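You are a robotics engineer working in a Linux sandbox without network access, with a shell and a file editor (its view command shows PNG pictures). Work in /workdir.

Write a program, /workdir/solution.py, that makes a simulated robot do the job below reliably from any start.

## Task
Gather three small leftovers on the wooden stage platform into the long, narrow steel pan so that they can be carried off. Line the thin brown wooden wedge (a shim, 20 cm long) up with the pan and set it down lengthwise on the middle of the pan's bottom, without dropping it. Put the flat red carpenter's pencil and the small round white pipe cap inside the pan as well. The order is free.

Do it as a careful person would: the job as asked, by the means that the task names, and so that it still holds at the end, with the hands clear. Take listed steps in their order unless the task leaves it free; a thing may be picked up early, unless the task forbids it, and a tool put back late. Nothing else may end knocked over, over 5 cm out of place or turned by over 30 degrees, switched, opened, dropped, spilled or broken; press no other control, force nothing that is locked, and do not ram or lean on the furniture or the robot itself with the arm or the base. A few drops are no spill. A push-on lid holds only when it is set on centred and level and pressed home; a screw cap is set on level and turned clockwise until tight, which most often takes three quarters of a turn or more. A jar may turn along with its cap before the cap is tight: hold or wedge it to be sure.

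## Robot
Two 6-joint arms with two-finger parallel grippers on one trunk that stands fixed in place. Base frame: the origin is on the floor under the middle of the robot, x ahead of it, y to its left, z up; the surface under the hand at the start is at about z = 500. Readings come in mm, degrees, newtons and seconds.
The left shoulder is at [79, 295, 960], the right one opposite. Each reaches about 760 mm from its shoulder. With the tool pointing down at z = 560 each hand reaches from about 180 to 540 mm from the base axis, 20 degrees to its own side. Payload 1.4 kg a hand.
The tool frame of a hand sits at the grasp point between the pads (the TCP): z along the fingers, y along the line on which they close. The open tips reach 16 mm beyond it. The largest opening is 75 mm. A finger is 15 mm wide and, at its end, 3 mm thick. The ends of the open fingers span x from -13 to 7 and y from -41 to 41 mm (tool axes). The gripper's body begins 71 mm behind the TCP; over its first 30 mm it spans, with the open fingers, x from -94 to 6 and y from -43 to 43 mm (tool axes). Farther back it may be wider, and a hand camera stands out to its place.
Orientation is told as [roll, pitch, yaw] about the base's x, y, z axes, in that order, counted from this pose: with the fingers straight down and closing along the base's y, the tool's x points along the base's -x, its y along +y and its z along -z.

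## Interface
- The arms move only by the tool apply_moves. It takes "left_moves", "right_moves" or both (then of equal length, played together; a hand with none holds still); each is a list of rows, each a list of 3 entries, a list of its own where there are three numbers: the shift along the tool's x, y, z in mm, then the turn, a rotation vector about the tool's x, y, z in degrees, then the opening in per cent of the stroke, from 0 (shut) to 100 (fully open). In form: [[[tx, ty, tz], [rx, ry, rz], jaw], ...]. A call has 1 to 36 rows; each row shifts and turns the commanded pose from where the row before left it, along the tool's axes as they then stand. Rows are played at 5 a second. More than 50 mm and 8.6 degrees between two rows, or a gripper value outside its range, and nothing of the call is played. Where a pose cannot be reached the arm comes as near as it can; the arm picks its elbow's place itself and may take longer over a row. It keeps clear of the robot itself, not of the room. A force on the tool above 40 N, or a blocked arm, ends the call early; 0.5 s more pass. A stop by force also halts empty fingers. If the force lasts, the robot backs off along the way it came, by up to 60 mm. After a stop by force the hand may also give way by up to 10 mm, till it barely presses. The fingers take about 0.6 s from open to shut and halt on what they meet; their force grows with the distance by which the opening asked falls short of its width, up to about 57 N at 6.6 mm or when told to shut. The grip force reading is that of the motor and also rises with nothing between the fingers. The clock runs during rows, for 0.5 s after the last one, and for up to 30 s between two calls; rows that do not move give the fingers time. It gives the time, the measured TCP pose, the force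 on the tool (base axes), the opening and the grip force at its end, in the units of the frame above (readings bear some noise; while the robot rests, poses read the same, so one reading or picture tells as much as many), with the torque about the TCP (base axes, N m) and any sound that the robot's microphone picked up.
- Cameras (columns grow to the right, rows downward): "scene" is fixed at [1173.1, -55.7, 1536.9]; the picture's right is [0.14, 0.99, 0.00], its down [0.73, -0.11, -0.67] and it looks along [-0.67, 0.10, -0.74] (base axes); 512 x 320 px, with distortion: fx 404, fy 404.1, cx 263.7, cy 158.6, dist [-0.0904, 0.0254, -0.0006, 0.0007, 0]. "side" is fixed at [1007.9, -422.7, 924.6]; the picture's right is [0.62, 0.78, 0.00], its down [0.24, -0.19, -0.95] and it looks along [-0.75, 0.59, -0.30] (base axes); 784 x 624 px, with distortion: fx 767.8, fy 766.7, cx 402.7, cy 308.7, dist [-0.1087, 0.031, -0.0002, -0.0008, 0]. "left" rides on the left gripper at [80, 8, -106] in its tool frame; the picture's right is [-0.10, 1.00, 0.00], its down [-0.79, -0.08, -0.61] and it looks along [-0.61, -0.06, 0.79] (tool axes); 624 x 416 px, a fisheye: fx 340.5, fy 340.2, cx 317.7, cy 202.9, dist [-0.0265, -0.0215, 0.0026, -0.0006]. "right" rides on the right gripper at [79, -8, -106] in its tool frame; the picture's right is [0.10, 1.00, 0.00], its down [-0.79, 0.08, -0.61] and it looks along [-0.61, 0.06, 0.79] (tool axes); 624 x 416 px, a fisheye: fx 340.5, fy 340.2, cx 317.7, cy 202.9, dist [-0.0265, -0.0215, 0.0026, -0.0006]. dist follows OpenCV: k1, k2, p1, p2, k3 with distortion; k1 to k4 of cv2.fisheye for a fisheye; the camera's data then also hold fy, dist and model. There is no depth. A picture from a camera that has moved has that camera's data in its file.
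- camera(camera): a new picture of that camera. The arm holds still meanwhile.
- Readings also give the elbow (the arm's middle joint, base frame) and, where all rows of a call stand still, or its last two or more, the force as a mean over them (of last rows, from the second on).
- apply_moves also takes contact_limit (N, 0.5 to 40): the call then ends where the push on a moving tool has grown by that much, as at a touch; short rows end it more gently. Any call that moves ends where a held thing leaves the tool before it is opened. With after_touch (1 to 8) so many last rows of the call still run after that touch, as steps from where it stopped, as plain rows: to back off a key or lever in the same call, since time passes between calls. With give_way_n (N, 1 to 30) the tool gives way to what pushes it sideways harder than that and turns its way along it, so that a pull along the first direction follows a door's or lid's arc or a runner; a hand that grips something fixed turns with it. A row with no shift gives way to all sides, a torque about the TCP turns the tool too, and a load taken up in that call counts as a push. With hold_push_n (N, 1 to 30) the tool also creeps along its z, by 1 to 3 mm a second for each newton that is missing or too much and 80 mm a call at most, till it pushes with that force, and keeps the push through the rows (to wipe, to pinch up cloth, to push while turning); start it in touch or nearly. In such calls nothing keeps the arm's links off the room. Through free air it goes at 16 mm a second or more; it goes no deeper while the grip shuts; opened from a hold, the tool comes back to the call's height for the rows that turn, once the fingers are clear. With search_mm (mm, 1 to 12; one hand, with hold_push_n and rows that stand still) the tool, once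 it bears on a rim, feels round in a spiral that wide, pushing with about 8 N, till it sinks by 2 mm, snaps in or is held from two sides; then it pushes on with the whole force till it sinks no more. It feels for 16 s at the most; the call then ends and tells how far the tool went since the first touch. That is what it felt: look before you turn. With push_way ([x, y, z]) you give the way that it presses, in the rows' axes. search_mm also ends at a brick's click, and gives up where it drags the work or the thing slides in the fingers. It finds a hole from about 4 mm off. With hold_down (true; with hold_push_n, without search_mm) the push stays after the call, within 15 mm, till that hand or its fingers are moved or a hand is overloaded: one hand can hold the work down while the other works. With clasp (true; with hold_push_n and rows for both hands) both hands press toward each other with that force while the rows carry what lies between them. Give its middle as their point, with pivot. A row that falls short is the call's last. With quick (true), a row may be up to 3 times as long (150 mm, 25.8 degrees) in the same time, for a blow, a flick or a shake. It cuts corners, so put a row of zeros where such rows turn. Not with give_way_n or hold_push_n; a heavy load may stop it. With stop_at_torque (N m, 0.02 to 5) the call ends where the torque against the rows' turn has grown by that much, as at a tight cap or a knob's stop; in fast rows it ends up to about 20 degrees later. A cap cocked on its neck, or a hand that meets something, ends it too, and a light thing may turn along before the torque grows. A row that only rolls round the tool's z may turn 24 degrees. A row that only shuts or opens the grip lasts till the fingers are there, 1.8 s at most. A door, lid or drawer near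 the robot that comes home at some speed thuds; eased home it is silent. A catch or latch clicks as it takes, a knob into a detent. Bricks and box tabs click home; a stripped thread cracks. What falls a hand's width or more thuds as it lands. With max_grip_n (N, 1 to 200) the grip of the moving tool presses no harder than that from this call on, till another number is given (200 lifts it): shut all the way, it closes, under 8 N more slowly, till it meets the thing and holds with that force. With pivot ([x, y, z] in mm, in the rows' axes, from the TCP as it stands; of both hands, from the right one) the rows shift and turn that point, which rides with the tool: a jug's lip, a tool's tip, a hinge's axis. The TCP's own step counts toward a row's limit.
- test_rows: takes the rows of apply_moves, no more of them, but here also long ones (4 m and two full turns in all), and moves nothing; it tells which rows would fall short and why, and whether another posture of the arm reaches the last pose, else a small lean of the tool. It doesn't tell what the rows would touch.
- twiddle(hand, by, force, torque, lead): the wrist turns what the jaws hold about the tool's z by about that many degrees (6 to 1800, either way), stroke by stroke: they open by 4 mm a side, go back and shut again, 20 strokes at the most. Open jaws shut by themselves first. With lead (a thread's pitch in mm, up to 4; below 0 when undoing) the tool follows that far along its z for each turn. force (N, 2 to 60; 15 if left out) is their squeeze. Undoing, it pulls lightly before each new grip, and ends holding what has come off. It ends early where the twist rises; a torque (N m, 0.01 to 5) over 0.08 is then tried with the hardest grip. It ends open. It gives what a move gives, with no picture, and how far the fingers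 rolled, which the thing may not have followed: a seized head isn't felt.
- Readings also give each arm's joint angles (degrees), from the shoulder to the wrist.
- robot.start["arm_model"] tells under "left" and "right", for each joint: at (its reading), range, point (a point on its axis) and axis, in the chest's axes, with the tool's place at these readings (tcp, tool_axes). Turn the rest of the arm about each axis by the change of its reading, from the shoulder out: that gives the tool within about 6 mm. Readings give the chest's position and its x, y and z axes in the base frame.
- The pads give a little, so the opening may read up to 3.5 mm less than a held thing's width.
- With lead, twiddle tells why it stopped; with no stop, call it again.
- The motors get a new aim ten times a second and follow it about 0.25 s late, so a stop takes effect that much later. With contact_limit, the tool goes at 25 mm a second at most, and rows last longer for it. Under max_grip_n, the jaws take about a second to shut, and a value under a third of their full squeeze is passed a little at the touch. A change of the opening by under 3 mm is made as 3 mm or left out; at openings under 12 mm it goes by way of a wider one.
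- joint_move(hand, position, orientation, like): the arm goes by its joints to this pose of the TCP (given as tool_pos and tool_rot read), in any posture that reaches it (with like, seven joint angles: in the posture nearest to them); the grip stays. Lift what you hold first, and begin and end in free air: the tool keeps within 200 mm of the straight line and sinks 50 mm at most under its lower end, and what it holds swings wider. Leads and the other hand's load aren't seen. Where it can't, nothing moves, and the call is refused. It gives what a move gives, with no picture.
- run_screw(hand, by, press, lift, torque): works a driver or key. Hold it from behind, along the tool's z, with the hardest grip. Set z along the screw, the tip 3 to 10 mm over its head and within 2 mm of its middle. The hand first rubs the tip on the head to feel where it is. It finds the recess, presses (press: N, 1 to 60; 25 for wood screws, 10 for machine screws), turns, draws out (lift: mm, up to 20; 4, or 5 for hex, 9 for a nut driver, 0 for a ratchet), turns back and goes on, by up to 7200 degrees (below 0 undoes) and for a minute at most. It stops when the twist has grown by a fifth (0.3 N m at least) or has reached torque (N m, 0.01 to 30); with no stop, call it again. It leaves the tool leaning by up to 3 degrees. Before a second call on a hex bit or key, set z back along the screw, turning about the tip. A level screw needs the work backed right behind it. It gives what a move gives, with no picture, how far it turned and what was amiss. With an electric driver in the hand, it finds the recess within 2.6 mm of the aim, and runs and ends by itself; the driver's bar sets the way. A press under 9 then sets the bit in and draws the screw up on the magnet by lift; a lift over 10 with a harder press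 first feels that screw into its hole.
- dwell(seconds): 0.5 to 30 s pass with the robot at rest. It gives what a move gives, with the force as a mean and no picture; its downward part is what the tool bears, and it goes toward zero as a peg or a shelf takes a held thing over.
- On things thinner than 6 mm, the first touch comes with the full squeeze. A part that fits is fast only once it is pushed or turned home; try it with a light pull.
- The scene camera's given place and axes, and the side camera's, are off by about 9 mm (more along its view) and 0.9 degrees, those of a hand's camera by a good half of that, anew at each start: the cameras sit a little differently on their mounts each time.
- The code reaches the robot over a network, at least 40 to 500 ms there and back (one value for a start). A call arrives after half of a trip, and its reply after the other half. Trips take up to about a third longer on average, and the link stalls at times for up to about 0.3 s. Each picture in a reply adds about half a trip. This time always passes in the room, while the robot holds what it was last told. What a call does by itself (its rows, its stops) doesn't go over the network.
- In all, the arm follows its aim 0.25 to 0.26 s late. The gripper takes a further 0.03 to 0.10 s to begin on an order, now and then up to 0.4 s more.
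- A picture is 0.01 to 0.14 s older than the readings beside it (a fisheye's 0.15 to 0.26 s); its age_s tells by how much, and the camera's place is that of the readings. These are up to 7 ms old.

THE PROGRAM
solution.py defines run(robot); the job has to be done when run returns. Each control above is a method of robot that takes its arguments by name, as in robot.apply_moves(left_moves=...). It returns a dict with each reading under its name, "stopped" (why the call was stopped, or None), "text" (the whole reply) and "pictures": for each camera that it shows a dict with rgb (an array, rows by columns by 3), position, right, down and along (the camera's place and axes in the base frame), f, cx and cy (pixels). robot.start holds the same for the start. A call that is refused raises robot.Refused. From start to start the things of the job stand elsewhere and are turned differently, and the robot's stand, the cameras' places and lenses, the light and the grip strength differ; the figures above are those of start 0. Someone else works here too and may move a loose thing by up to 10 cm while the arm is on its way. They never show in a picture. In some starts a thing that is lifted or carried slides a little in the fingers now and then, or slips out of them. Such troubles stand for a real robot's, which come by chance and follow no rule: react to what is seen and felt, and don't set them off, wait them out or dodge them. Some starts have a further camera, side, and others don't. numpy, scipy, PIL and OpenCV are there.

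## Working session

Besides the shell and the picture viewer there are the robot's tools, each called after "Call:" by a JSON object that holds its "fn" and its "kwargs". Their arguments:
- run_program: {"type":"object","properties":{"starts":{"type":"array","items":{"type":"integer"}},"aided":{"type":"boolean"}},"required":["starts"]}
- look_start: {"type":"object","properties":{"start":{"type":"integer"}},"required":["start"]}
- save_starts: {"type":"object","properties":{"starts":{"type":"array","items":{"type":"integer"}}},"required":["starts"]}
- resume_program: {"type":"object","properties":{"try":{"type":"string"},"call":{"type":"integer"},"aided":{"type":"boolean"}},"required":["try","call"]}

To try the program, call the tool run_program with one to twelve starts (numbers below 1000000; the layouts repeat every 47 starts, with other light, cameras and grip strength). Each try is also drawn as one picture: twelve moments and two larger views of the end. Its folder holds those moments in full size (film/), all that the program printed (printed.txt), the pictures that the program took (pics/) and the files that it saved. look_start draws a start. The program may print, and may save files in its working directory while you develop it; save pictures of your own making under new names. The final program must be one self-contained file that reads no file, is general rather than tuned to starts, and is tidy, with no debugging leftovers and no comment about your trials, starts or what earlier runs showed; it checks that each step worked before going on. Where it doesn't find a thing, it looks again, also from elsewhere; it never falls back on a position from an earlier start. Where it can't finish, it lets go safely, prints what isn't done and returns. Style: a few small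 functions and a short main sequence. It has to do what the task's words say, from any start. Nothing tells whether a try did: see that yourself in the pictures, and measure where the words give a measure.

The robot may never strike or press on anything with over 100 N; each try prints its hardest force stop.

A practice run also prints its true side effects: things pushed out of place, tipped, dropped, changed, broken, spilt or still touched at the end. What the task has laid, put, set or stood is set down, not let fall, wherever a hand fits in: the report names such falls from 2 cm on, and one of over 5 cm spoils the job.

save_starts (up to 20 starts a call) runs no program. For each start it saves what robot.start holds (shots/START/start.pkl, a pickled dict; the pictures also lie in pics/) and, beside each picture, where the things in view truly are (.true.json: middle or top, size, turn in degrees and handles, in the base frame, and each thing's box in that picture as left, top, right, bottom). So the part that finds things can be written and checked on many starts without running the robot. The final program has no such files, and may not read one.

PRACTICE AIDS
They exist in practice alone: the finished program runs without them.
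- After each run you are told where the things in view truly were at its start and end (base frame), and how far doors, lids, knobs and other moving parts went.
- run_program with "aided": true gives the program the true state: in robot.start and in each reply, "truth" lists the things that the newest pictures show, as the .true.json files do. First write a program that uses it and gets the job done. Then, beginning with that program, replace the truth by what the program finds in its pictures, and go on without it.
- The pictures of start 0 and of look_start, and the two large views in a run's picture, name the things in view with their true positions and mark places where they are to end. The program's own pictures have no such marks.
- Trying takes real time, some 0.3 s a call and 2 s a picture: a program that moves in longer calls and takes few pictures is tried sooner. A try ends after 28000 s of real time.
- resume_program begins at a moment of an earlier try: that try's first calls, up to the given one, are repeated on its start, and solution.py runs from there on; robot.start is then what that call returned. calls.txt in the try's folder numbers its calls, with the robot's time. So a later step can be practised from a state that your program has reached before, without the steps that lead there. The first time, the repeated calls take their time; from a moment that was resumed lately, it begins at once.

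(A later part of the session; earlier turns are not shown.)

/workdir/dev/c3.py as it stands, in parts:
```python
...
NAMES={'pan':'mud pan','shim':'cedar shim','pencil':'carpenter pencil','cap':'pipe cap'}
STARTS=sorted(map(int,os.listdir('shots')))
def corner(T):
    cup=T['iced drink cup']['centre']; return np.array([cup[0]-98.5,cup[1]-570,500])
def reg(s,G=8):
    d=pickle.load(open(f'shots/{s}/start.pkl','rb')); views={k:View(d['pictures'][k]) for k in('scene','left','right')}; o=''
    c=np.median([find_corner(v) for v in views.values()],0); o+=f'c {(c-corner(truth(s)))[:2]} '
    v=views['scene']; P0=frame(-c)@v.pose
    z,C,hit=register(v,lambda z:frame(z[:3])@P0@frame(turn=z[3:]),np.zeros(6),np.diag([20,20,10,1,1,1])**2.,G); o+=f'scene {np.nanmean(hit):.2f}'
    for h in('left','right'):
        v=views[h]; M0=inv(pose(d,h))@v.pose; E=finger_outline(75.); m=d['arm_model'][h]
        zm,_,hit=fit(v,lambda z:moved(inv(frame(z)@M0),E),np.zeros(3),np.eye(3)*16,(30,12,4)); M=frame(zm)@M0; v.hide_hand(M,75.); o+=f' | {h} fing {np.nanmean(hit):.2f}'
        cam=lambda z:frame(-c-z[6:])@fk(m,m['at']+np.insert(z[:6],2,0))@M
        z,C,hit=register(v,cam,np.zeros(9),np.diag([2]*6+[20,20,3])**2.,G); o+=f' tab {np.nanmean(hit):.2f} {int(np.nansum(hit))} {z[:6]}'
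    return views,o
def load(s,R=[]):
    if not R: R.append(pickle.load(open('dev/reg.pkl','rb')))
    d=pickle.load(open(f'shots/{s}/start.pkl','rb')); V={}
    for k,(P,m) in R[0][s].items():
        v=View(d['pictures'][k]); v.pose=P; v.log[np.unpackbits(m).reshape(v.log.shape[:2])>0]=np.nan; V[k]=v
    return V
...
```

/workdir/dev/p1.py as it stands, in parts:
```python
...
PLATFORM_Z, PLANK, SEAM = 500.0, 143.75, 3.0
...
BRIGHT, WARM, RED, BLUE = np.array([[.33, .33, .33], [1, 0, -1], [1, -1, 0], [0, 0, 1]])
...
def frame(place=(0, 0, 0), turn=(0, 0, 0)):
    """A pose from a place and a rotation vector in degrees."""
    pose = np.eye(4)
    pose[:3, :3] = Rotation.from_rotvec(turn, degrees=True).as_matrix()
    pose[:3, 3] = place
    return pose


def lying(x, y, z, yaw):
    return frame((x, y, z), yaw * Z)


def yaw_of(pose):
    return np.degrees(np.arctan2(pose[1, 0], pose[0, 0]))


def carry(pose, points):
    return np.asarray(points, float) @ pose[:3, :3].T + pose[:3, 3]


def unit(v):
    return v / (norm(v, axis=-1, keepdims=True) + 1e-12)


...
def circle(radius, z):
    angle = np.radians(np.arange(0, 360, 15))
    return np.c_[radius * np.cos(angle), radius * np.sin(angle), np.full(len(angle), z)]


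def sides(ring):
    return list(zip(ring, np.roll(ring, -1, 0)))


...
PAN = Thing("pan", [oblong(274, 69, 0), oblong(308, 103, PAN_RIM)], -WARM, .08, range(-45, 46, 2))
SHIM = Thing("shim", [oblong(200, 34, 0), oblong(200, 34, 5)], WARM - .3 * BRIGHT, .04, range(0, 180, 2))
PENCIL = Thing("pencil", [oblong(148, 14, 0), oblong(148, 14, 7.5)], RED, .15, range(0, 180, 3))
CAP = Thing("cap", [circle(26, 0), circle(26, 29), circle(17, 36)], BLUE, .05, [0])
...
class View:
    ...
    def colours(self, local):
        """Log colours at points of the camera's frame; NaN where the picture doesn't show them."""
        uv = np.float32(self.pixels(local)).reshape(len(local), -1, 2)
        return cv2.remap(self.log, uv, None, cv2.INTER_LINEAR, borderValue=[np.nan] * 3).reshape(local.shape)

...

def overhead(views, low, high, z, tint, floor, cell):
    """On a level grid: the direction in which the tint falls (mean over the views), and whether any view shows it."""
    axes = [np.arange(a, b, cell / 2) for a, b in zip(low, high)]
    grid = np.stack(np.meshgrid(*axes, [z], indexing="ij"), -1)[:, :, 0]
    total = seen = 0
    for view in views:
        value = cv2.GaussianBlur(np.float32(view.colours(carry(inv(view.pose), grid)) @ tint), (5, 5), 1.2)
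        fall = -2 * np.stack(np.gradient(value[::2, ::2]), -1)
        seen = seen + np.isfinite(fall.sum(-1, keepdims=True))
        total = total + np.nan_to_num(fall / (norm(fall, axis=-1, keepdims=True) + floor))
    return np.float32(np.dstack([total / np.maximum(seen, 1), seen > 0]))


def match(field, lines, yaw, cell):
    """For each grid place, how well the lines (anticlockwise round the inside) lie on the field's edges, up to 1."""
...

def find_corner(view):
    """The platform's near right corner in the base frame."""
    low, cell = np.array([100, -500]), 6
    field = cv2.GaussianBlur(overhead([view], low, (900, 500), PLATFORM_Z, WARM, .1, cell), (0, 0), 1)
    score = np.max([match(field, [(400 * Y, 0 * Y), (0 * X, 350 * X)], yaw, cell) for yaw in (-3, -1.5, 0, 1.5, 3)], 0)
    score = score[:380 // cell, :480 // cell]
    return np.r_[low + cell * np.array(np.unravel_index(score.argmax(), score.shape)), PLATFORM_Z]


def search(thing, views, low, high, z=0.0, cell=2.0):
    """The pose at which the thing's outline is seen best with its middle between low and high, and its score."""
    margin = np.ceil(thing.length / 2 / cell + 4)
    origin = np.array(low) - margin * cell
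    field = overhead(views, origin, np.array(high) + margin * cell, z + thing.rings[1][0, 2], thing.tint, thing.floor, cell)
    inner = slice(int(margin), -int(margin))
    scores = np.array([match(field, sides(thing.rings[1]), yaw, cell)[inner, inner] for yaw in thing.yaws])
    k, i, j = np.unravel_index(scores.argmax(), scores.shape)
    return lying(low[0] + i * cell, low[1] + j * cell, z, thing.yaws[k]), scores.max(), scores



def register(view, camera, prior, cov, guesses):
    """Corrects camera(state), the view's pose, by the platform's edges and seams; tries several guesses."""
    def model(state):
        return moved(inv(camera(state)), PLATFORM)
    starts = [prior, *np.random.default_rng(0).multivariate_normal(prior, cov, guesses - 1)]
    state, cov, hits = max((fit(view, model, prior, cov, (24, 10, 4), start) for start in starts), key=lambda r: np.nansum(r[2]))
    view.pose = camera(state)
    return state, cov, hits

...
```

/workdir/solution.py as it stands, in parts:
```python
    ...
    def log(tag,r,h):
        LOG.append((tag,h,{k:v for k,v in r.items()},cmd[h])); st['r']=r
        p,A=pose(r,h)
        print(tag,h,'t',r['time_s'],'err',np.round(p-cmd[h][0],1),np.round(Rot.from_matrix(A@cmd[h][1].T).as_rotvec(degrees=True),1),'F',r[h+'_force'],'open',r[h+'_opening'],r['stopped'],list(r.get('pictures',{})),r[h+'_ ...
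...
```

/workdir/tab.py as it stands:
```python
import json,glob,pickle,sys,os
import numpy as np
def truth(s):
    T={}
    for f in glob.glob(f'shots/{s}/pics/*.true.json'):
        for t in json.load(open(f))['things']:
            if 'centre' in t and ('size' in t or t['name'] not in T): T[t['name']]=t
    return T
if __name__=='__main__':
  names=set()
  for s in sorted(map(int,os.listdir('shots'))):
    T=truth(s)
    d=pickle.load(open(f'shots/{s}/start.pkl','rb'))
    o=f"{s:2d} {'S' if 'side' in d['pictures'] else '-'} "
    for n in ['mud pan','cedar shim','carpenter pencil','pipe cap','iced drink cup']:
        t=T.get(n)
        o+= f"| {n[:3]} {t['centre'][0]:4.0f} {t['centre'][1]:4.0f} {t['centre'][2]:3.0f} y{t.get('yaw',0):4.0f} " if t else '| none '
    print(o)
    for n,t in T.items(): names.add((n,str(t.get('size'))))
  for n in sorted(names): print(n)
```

```bash
cd /workdir; cat > dev/d3.py <<'E'
import sys; sys.path[:0]=['dev','.']
from c3 import *
import multiprocessing as mp
cv2.setNumThreads(1)
def tpose(T,th):
    t=T[NAMES[th.name]]; P=lying(*(np.array(t['centre'])-corner(T))[:2],0,t.get('yaw',0))
    return P@frame(-10*X) if th is PENCIL else P
def one(s):
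    V=load(s); T=truth(s); R=[]
    for th in (PAN,SHIM,PENCIL,CAP):
        low,high,cell=((0,200),(300,540),4) if th is PAN else ((-20,-20),(420,520),2.5)
        P,sc,S=search(th,list(V.values()),low,high,cell=cell); Q=tpose(T,th)
        S=S.max(0); I,J=np.indices(S.shape); dx=carry(inv(Q),np.stack([low[0]+I*cell,low[1]+J*cell,0*I],-1))
        near=(abs(dx[...,0])<max(th.length/2,30))&(abs(dx[...,1])<20)
        e=inv(Q)@P; k=np.unravel_index((S*~near).argmax(),S.shape)
        R.append([e[0,3],e[1,3],(yaw_of(e)+90)%180-90 if th is not CAP else 0,S[near].max(),S[~near].max(),low[0]+k[0]*cell,low[1]+k[1]*cell])
    return R
if __name__=='__main__':
    t=time.time(); R=np.array(mp.Pool(2).map(one,STARTS)); print(time.time()-t)
    np.set_printoptions(precision=2)
    for i,n in enumerate(NAMES):
        r=R[:,i]; print(n,'err mean',r[:,:3].mean(0),'sd',r[:,:3].std(0),'true',np.percentile(r[:,3],[0,10,50]),'false',np.percentile(r[:,4],[50,90,100]))
        for k in np.argsort(r[:,3]-r[:,4])[:4]: print('   ',STARTS[k],r[k])
        for k in np.argsort(-np.hypot(r[:,0],r[:,1]))[:3]: print('  e',STARTS[k],r[k])
E
OMP_NUM_THREADS=1 OPENBLAS_NUM_THREADS=1 python dev/d3.py
```

```text
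79.1293478012085
pan err mean [-0.68 -0.84  0.36] sd [11.62  3.24  1.28] true [0.31 0.36 0.47] false [0.24 0.28 0.34]
    4 [ -0.38   5.01  -1.     0.35   0.29 104.   348.  ]
    1011 [-25.5    0.    -1.     0.31   0.24 204.   432.  ]
    1008 [  4.44  -1.23   0.     0.31   0.24 168.   380.  ]
    51 [  0.32   1.07   1.     0.33   0.25 248.   384.  ]
  e 5 [ 62.43   3.18   5.     0.32   0.2  124.   376.  ]
  e 17 [ 49.38   3.45  -1.     0.48   0.17 196.   436.  ]
  e 38 [-41.34   3.62  -2.     0.36   0.16 140.   280.  ]
shim err mean [  4.34 -10.7    2.85] sd [85.85 66.19 38.47] true [0.31 0.45 0.56] false [0.52 0.6  0.63]
    42 [119.69  24.09 -66.     0.43   0.57  17.5  292.5 ]
    20 [-131.16  -39.79  -66.      0.46    0.59   17.5   285.  ]
    1014 [267.2  -23.84 -21.     0.31   0.44  20.   480.  ]
    1008 [-53.1   78.97  77.     0.39   0.51  20.   265.  ]
  e 46 [-349.67 -157.46   57.      0.56    0.58  300.    517.5 ]
  e 4 [-220.06 -253.33   87.      0.48    0.57  300.    512.5 ]
  e 1009 [-190.    238.6    39.      0.42    0.45  407.5   257.5 ]
pencil err mean [ 2.64 -0.54 -0.21] sd [15.08  7.97  1.01] true [0.23 0.4  0.59] false [0.3  0.35 0.46]
    38 [128.69 -65.53   0.     0.23   0.46 110.    57.5 ]
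    18 [  5.33  -0.66   0.     0.38   0.37 392.5   92.5 ]
    1008 [  2.65   2.91   2.     0.33   0.27   5.   245.  ]
    1014 [  2.45   1.24   2.     0.44   0.34 312.5   62.5 ]
  e 38 [128.69 -65.53   0.     0.23   0.46 110.    57.5 ]
  e 40 [ 5.35  2.1  -1.    0.53  0.31 -5.   27.5 ]
  e 18 [  5.33  -0.66   0.     0.38   0.37 392.5   92.5 ]
cap err mean [ 6.08 -1.86  0.  ] sd [30.52 32.46  0.  ] true [0.46 0.5  0.79] false [0.47 0.56 0.66]
    38 [111.23  90.71   0.     0.47   0.56 185.   210.  ]
    51 [ 135.   -237.5     0.      0.46    0.52  385.    270.  ]
    32 [  4.59 -22.56   0.     0.47   0.51 297.5  250.  ]
    42 [196.58 -34.05   0.     0.48   0.5  -15.    12.5 ]
  e 51 [ 135.   -237.5     0.      0.46    0.52  385.    270.  ]
  e 42 [196.58 -34.05   0.     0.48   0.5  -15.    12.5 ]
  e 38 [111.23  90.71   0.     0.47   0.56 185.   210.  ]
```

```bash
cd /workdir; python - <<'E'
s=open('dev/p1.py').read()
a=s.index('def find_corner'); b=s.index('def search')
s=s[:a]+'''def find_corner(views):
    """The platform's near right corner in the base frame, to within a few centimetres."""
    low, cell = np.array([100, -500]), 6
    field = cv2.GaussianBlur(overhead(views, low, (900, 500), PLATFORM_Z, WARM, .1, cell), (0, 0), 2)
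    score = match(field, [(400 * Y, 0 * Y), (0 * X, 350 * X)], 0, cell)[:380 // cell, :480 // cell]
    return np.r_[low + cell * np.array(np.unravel_index(score.argmax(), score.shape)), PLATFORM_Z]


'''+s[b:]
open('dev/p1.py','w').write(s)
s=open('dev/c3.py').read()
s=s.replace("c=np.median([find_corner(v) for v in views.values()],0)","c=find_corner(views.values())")
open('dev/c3.py','w').write(s)
E
export OMP_NUM_THREADS=1 OPENBLAS_NUM_THREADS=1; python dev/c3.py > /tmp/o; sort -n /tmp/o | sed 's/\[[^]]*\] *|/|/g' | cut -c1-95 | grep -E '^(5|9|17|38|39|42|51|1011) '
cat > dev/d4.py <<'E'
import sys; sys.path[:0]=['dev','.']
from d3 import *
def ortho(v,z=0,low=(-60,-40),high=(460,560),c=1.5):
    g=np.stack(np.meshgrid(np.arange(low[0],high[0],c),np.arange(low[1],high[1],c),[z],indexing='ij'),-1)[:,:,0]
    return np.nan_to_num(np.exp(v.colours(carry(inv(v.pose),g)))-12).clip(0,255).astype(np.uint8).copy()
def mark(o,T,low=(-60,-40),c=1.5):
    for th in(PAN,SHIM,PENCIL,CAP): cv2.polylines(o,[np.int32((carry(tpose(T,th),th.rings[0])[:,:2]-low)[:,::-1]/c*16)],True,(0,255,0),1,cv2.LINE_AA,4)
    for x in (0,*(PLANK*np.arange(1,4)-1.5)): cv2.line(o,(0,int((x-low[0])/c)),(40,int((x-low[0])/c)),(0,0,255))
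    return o
if __name__=='__main__':
  rows=[np.hstack([mark(ortho(v),truth(int(s))) for v in load(int(s)).values()]) for s in sys.argv[1:]]
  cv2.imwrite('/tmp/m.png',np.vstack(rows)[...,::-1])
E
python dev/d4.py 5 17 38 42
```

```text
5 c [-25.5 -18. ] scene 0.85 | left fing 0.94 tab 0.69 363 | right fing 0.83 tab 0.78 432 [-0. 
9 c [22.5  8. ] scene 0.86 | left fing 0.98 tab 0.69 371 | right fing 0.97 tab 0.76 426 [ 0.7  
17 c [ -5.5 -26. ] scene 0.85 | left fing 0.98 tab 0.75 370 | right fing 0.96 tab 0.72 374 [-1.
38 c [16.5  0. ] scene 0.85 | left fing 0.99 tab 0.68 362 | right fing 0.91 tab 0.77 427 [-0.3 
39 c [18.5 12. ] scene 0.82 | left fing 0.94 tab 0.64 354 | right fing 0.99 tab 0.63 388 [ 1.8 
42 c [-13.5 -24. ] scene 0.76 | left fing 0.98 tab 0.66 349 | right fing 0.98 tab 0.70 360 [ 0.
51 c [-23.5 -40. ] scene 0.74 | left fing 1.00 tab 0.61 314 | right fing 1.00 tab 0.73 401 [-1.
1011 c [ 14.5 -16. ] scene 0.70 | left fing 0.90 tab 0.70 365 | right fing 0.99 tab 0.74 454 [-
```

View /tmp/m.png

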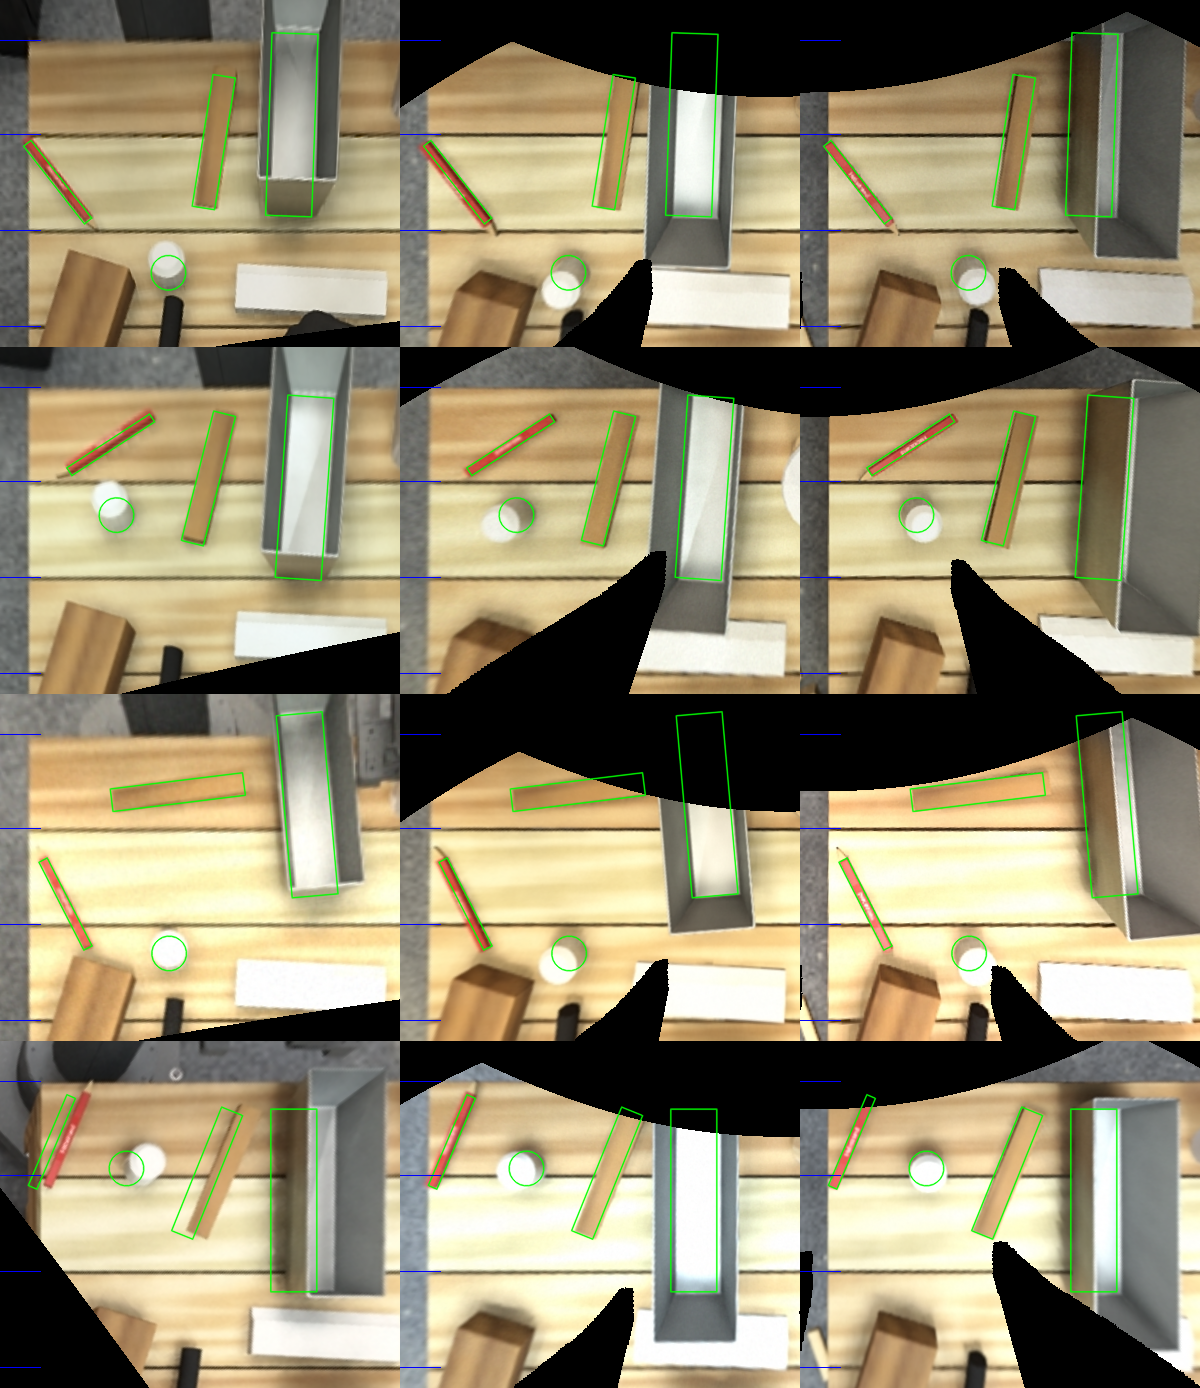

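```bash
cd /workdir; cat > dev/d5.py <<'E'
import sys; sys.path[:0]=['dev','.']
from d3 import *
out=[]
for s in map(int,sys.argv[1:]):
    V=load(s); Q=tpose(truth(s),SHIM); col=[]
    g=carry(Q,np.stack(np.meshgrid(np.arange(-130,130,1.),np.arange(-40,40,1.),[4]),-1)[:,:,0])
    for v in V.values():
        L=v.colours(carry(inv(v.pose),g)); o=np.nan_to_num(np.exp(L)-12).clip(0,255)
        w=L@WARM; w=np.nan_to_num((w-np.nanmedian(w))*300+128).clip(0,255); b=L@BRIGHT; b=np.nan_to_num((b-np.nanmedian(b))*400+128).clip(0,255)
        col+= [o,np.dstack([w]*3)]
    out.append(np.hstack(col))
cv2.imwrite('/tmp/m.png',np.vstack(out)[...,::-1].astype(np.uint8))
E
python dev/d5.py 38 2 8 26 14 1014 1008 20 32 46 11 34 2>/dev/null
```

```text
(no output)
```

View /tmp/m.png

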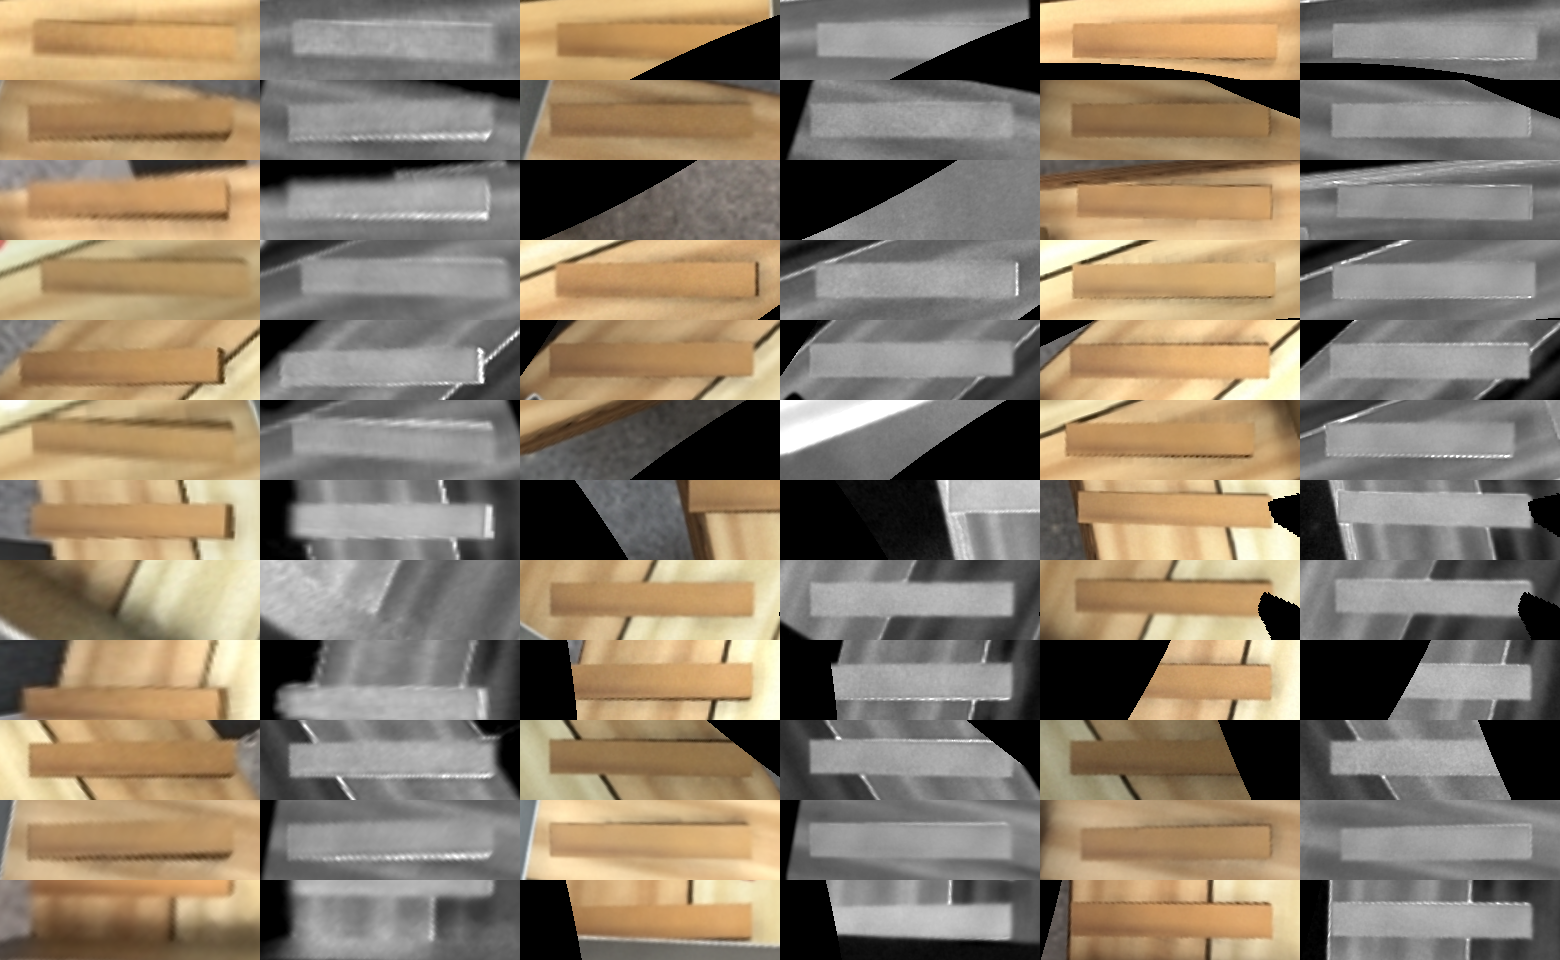

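```bash
cd /workdir; python - <<'E'
s=open('dev/p1.py').read()
a=s.index('def overhead'); b=s.index('def register')
s=s[:a]+'''def overhead(view, low, high, z, tint, floor, cell):
    """On a level grid: the direction in which the tint falls (x, y), and whether the picture doesn't show the place."""
    axes = [np.arange(a, b, cell / 2) for a, b in zip(low, high)]
    grid = np.stack(np.meshgrid(*axes, [z], indexing="ij"), -1)[:, :, 0]
    value = cv2.GaussianBlur(np.float32(view.colours(carry(inv(view.pose), grid)) @ tint), (5, 5), 1.2)
    fall = -2 * np.stack(np.gradient(value[::2, ::2]), -1)
    return np.float32(np.dstack([np.nan_to_num(fall / (norm(fall, axis=-1, keepdims=True) + floor)), np.isnan(fall.sum(-1))]))


def match(field, lines, cell):
    """For each grid place, how well every one of the lines (anticlockwise round the inside) lies on an edge, up to 1."""
    logs = []
    for a, b in lines:
        cells = np.round(np.linspace(a, b, int(norm(b - a) / cell) + 2)[:, :2] / cell).astype(int)
        first, last = np.minimum(cells.min(0), 0), np.maximum(cells.max(0), 0)
        kernel = np.zeros(last - first + 1, np.float32)
        np.add.at(kernel, tuple((cells - first).T), 1 / len(cells))
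        outward = cv2.transform(field, (unit(np.cross(b - a, Z)) + .2 * Z)[None])
        logs.append(np.log(cv2.filter2D(outward, -1, kernel, anchor=(-first[::-1]).tolist()).clip(.05)))
    return np.exp(np.average(logs, 0, [norm(b - a) ** .5 for a, b in lines]))


def find_corner(views):
    """The platform's near right corner in the base frame, to within a few centimetres."""
    low, cell = np.array([100, -500]), 6
    field = sum(overhead(view, low, (900, 500), PLATFORM_Z, WARM, .1, cell) for view in views) * np.float32([1, 1, 0])
    score = match(cv2.GaussianBlur(field, (0, 0), 2), [(400 * Y, 0 * Y), (0 * X, 350 * X)], cell)[:380 // cell, :480 // cell]
    return np.r_[low + cell * np.array(np.unravel_index(score.argmax(), score.shape)), PLATFORM_Z]


def search(thing, view, low, high, z=0.0, cell=2.0):
    """The pose at which the thing's outline is seen best with its middle between low and high, and its score."""
    margin = int(thing.length / 2 / cell + 8)
    field = overhead(view, np.array(low) - margin * cell, np.array(high) + margin * cell, z + thing.rings[1][0, 2], thing.tint, thing.floor, cell)
    scores = np.array([match(field, sides(carry(frame(turn=yaw * Z), thing.rings[1])), cell) for yaw in thing.yaws])[:, margin:-margin, margin:-margin]
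    k, i, j = np.unravel_index(scores.argmax(), scores.shape)
    return lying(low[0] + i * cell, low[1] + j * cell, z, thing.yaws[k]), scores.max(), scores


'''+s[b:]
s=s.replace("np.arange(0, 360, 15)","np.arange(0, 360, 30)").replace("WARM - .3 * BRIGHT","WARM")
open('dev/p1.py','w').write(s)
E
cat > dev/d3.py <<'E'
import sys; sys.path[:0]=['dev','.']
from c3 import *
import multiprocessing as mp
cv2.setNumThreads(1)
def tpose(T,th):
    t=T[NAMES[th.name]]; P=lying(*(np.array(t['centre'])-corner(T))[:2],0,t.get('yaw',0))
    return P@frame(-10*X) if th is PENCIL else P
def one(a):
    s,name,tint,floor,cell=a; th=getattr(p1,name); th.tint=np.array(tint); th.floor=floor
    V=load(s); T=truth(s); R=[]
    for h in('left','right'):
        low,high=((0,200),(300,540)) if th is PAN else ((-20,-20),(400,500))
        P,sc,S=search(th,V[h],low,high,cell=cell); Q=tpose(T,th)
        S=S.max(0); I,J=np.indices(S.shape); dx=carry(inv(Q),np.stack([low[0]+I*cell,low[1]+J*cell,0*I],-1))
        near=(abs(dx[...,0])<max(th.length/2,35))&(abs(dx[...,1])<35)
        e=inv(Q)@P; k=np.unravel_index((S*~near).argmax(),S.shape); vis=np.isfinite(V[h].colours(carry(inv(V[h].pose)@Q,th.rings[1]))).mean()
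        R.append([e[0,3],e[1,3],(yaw_of(e)+90)%180-90 if th is not CAP else 0,S[near].max(),S[~near].max(),low[0]+k[0]*cell,low[1]+k[1]*cell,vis])
    return R
def ev(name,tint,floor,cell,n=3,starts=STARTS):
    t=time.time(); R=np.array(POOL.map(one,[(s,name,tint,floor,cell) for s in starts])); np.set_printoptions(precision=2)
    best=R[np.arange(len(R)),R[:,:,3].argmax(1)]; false=R[:,:,4].max(1); vis=R[R[:,:,7]==1]
    print(name,tint,floor,cell,'| true best',np.percentile(best[:,3],[0,10,50]),'visible',np.percentile(vis[:,3],[0,10,50]),'false',np.percentile(false,[50,90,100]),'wrong',(best[:,3]<false).sum(),'t',round((time.time()-t)/len(R),2))
    for k in np.argsort(best[:,3]-false)[:n]: print('   ',starts[k],*R[k])
if __name__=='__main__':
    POOL=mp.Pool(2); exec(sys.argv[1])
E
export OMP_NUM_THREADS=1 OPENBLAS_NUM_THREADS=1; python dev/d3.py "ev('SHIM',WARM,.05,2.5);ev('PENCIL',RED,.15,2.5);ev('CAP',BLUE,.05,2);ev('CAP',-WARM,.05,2);ev('PAN',-WARM,.08,4);ev('PAN',-BRIGHT,.08,4)"
```

```text
SHIM [ 1.  0. -1.] 0.05 2.5 | true best [0.43 0.54 0.66] visible [0.35 0.48 0.66] false [0.43 0.54 0.69] wrong 5 t 1.89
    1014 [ -47.91 -133.18    1.      0.27    0.64  235.    225.      0.5 ] [-15.87  -0.87   1.     0.45   0.37 267.5  102.5    1.  ]
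    18 [130.46 -52.17  -2.     0.33   0.68 230.   287.5    0.5 ] [  3.91   1.66   0.     0.54   0.4  382.5  170.     1.  ]
    8 [ 31.34  97.26  -4.     0.2    0.47 127.5  210.     0.5 ] [  3.74   2.12   0.     0.43   0.36  40.   107.5    1.  ]
PENCIL [ 1. -1.  0.] 0.15 2.5 | true best [0.49 0.64 0.68] visible [0.15 0.61 0.67] false [0.33 0.67 0.71] wrong 5 t 1.14
    1020 [-138.55  -39.14   -1.      0.24    0.71  220.    155.      0.5 ] [  3.97  -0.8   -1.     0.65   0.33 -10.   262.5    1.  ]
    1008 [ 92.64 110.15  -1.     0.2    0.61 235.    62.5    1.  ] [  4.56   1.3    2.     0.58   0.32 145.     0.     1.  ]
    18 [ -57.2  -128.8     0.      0.15    0.67  392.5    90.      1.  ] [  3.05   0.36   0.     0.64   0.3   -7.5  345.     1.  ]
CAP [0. 0. 1.] 0.05 2 | true best [0.24 0.47 0.82] visible [0.18 0.67 0.81] false [0.55 0.63 0.82] wrong 10 t 0.06
    19 [276.94  15.92   0.     0.23   0.4   60.   194.     0.  ] [163.05 -92.56   0.     0.36   0.65 164.   312.     0.42]
    33 [157.24 115.36   0.     0.22   0.45 320.    52.     0.  ] [  37.81 -134.91    0.      0.24    0.4   192.    298.      0.42]
    1009 [-154.07   35.49    0.      0.22    0.42  272.     54.      0.67] [-23.96 -77.86   0.     0.37   0.57 392.   178.     0.5 ]
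CAP [-1. -0.  1.] 0.05 2 | true best [0.21 0.42 0.71] visible [0.14 0.58 0.7 ] false [0.34 0.43 0.74] wrong 5 t 0.06
    19 [207.33  92.28   0.     0.23   0.32 136.   124.     0.  ] [165.05 -92.74   0.     0.34   0.42 162.   312.     0.42]
    33 [-235.06 -105.13    0.      0.21    0.29  380.    498.      0.  ] [285.63 -58.35   0.     0.21   0.29 104.    54.     0.42]
    1002 [  2.08  -2.63   0.     0.71   0.43 202.    52.     1.  ] [ 62.94 127.88   0.     0.28   0.74 140.   198.     0.  ]
PAN [-1. -0.  1.] 0.08 4 | true best [0.37 0.42 0.5 ] visible [0.34 0.39 0.44] false [0.27 0.31 0.58] wrong 1 t 0.35
    13 [136.98 -42.94   0.     0.3    0.58 256.   392.     0.5 ] [ -0.47   0.16   0.     0.53   0.22 268.   416.     1.  ]
    10 [139.72  44.23   1.     0.29   0.49 264.   396.     0.5 ] [ -1.44  -0.41   1.     0.52   0.25 284.   348.     0.75]
    35 [-142.67  -33.39    1.      0.49    0.44  244.    384.      0.5 ] [  1.26   1.29   1.     0.48   0.24 252.   344.     1.  ]
PAN [-0.33 -0.33 -0.33] 0.08 4 | true best [0.3  0.39 0.48] visible [0.26 0.29 0.39] false [0.35 0.42 0.46] wrong 4 t 0.34
    13 [144.55 -45.54   0.     0.3    0.42 264.   392.     0.5 ] [ -4.5  -23.83   8.     0.32   0.32 124.   352.     1.  ]
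    1012 [-45.5  -88.     1.     0.28   0.31 224.   488.     0.25] [-21.5   96.     1.     0.3    0.33 200.   304.     0.5 ]
    44 [-41.5  -92.     1.     0.38   0.4  220.   492.     1.  ] [ 22.5   96.     7.     0.29   0.38 156.   304.     0.5 ]
```

```bash
cd /workdir; df -h . /tmp | cat; ls runs/004_start0 runs/004_start0/pics | head -30; cut -c1-200 runs/004_start0/printed.txt | tail -42
```

```text
Filesystem      Size  Used Avail Use% Mounted on
/dev/vda        252G  1.9G   80G   3% /
/dev/vda        252G  1.9G   80G   3% /
runs/004_start0:
calls.txt
film
film.png
log.pkl
pics
printed.txt
solution.py

runs/004_start0/pics:
000_left.json
000_left.png
000_right.json
000_right.png
000_scene.json
000_scene.png
000_side.json
000_side.png
004_right.json
004_right.png
005_side.json
005_side.png
007_right.json
007_right.png
010_right.json
010_right.png
013_right.json
013_right.png
015_right.json
015_right.png
go [383. -90. 580.] [0, 0, 0] real1.0 right t 23.2 err [3.3 1.4 3.5] [ 0.2 -0.2 -0.5] F [-2.6, -2.0, 4.7] open 45.3 None [] [29.6, 75.3, 0.0, 82.1, 22.3, 89.9, 30.1]
cam right 0.9 ['stopped', 'text', 'taken', 'truth', 'pictures']
go [386. -90. 580.] [0, 0, 0] real1.1 right t 24.4 err [1.9 1.4 3.5] [ 0.2 -0.1 -0.4] F [-3.7, -1.5, 2.9] open 45.3 None [] [29.5, 75.5, 0.0, 81.5, 22.8, 89.9, 29.9]
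cam right 1.1 ['stopped', 'text', 'taken', 'truth', 'pictures']
go [386. -87. 580.] [0, 0, 0] real1.0 right t 25.5 err [3.6 0.5 4.5] [ 0.2 -0.2 -0.3] F [-2.9, -2.1, 3.9] open 45.3 None [] [29.6, 75.7, 0.0, 80.8, 23.2, 89.9, 30.0]
cam right 0.9 ['stopped', 'text', 'taken', 'truth', 'pictures']
go [386. -84. 580.] [0, 0, 0] real1.1 right t 26.6 err [ 2.6 -0.4  4.1] [ 0.2 -0.2  0. ] F [-3.2, -2.6, 2.7] open 45.3 None [] [30.0, 75.7, 0.0, 80.6, 23.3, 89.9, 30.0]
cam right 0.9 ['stopped', 'text', 'taken', 'truth', 'pictures']
go [ 450. -130.  620.] [0, -30, 20] real2.2 right t 28.9 err [-5.9  0.2 -4.6] [-0.6  0.8 -0.2] F [3.4, 2.9, -6.5] open 45.3 None [] [24.5, 62.2, 0.0, 111.0, -22.3, 92.5, 4.0]
cam right 1.0 ['stopped', 'text', 'taken', 'truth', 'pictures']
go [ 560. -130.  620.] [0, -40, 20] real2.1 right t 30.8 err [2.8 1.9 6. ] [ 0.2 -0.9 -0.3] F [-5.5, -1.6, 3.7] open 45.3 None [] [18.8, 70.7, 0.0, 89.8, -21.3, 89.4, -0.8]
cam right 1.1 ['stopped', 'text', 'taken', 'truth', 'pictures']
go [ 430. -150.  580.] [0, 0, 0] real2.9 right t 33.3 err [ 2.1 -1.   3.1] [ 0.  -0.5  0.6] F [-3.2, -1.0, 2.8] open 45.3 None [] [19.8, 77.6, 0.0, 76.1, 25.9, 90.1, 19.2]
cam right 1.0 ['stopped', 'text', 'taken', 'truth', 'pictures']
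cam side 1.1 ['stopped', 'text', 'taken', 'truth', 'pictures']
go [ 430. -150.  545.] [0, 0, 0] real1.3 right t 34.9 err [ 2.6 -1.2  3.3] [ 0.  -0.3  0.4] F [-6.9, -2.2, 5.3] open 45.3 None [] [19.8, 84.6, 0.0, 70.2, 24.9, 90.1, 19.4]
go [ 430. -150.  500.] [0, 0, 0] real1.3 right t 36.2 err [-0.9 -1.9 43. ] [-0.2  0.2  0.5] F [1.8, 1.3, -2.5] open 45.3 stopped in row 3 (right hand): the force on the tool changed by as much as was 
time_s: 36.2
left_tool_pos: [420.1, 197.7, 819.4]
left_tool_rot: [0.4, -0.3, 0.0]
left_force: [-0.6, 0.6, 0.4]
left_ft_torque: [0.0, 0.01, 0.0]
left_opening: 75.0
left_gripper_force: 0.0
left_joint angles: [14.4, 39.0, 0.0, 89.3, 51.4, 90.4, 14.4]
left_elbow: [240.1, 254.0, 1164.8]
right_tool_pos: [429.1, -151.9, 543.0]
right_tool_rot: [-0.2, 0.2, 0.5]
right_force: [1.8, 1.3, -2.5]
right_ft_torque: [-0.03, 0.04, -0.01]
right_opening: 45.3
right_gripper_force: 0.1
right_joint angles: [19.8, 85.5, 0.0, 69.9, 24.9, 90.2, 19.4]
right_elbow: [326.0, -203.9, 981.0]
right joints allow a turn about the tool's z of: [100.0, -140.0]
chest position: [0.1, 0.1, 959.9]
chest axes: [[1.0, 0.0, 0.0], [0.0, 1.0, 0.0], [0.0, 0.0, 1.0]]
stopped in row 3 (right hand): the force on the tool changed by as much as was asked; the commanded pose now lies on the row's line, as far along as the tool got
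cam right 1.2 ['stopped', 'text', 'taken', 'truth', 'pictures']
cam side 1.1 ['stopped', 'text', 'taken', 'truth', 'pictures']
zero right t 38.0 err [-1.9 -2.2 42.2] [-0.1  0.3  0.3] F [1.6, 0.6, -2.6] open 45.3 None [] [19.7, 85.5, 0.0, 70.1, 24.7, 90.0, 19.4]
up50 right t 39.6 err [-3.2 -1.9 89.9] [-0.1  0.4  0.2] F [5.7, 1.9, -5.5] open 45.3 None [] [19.8, 76.2, 0.0, 77.6, 26.7, 90.0, 19.6]
```

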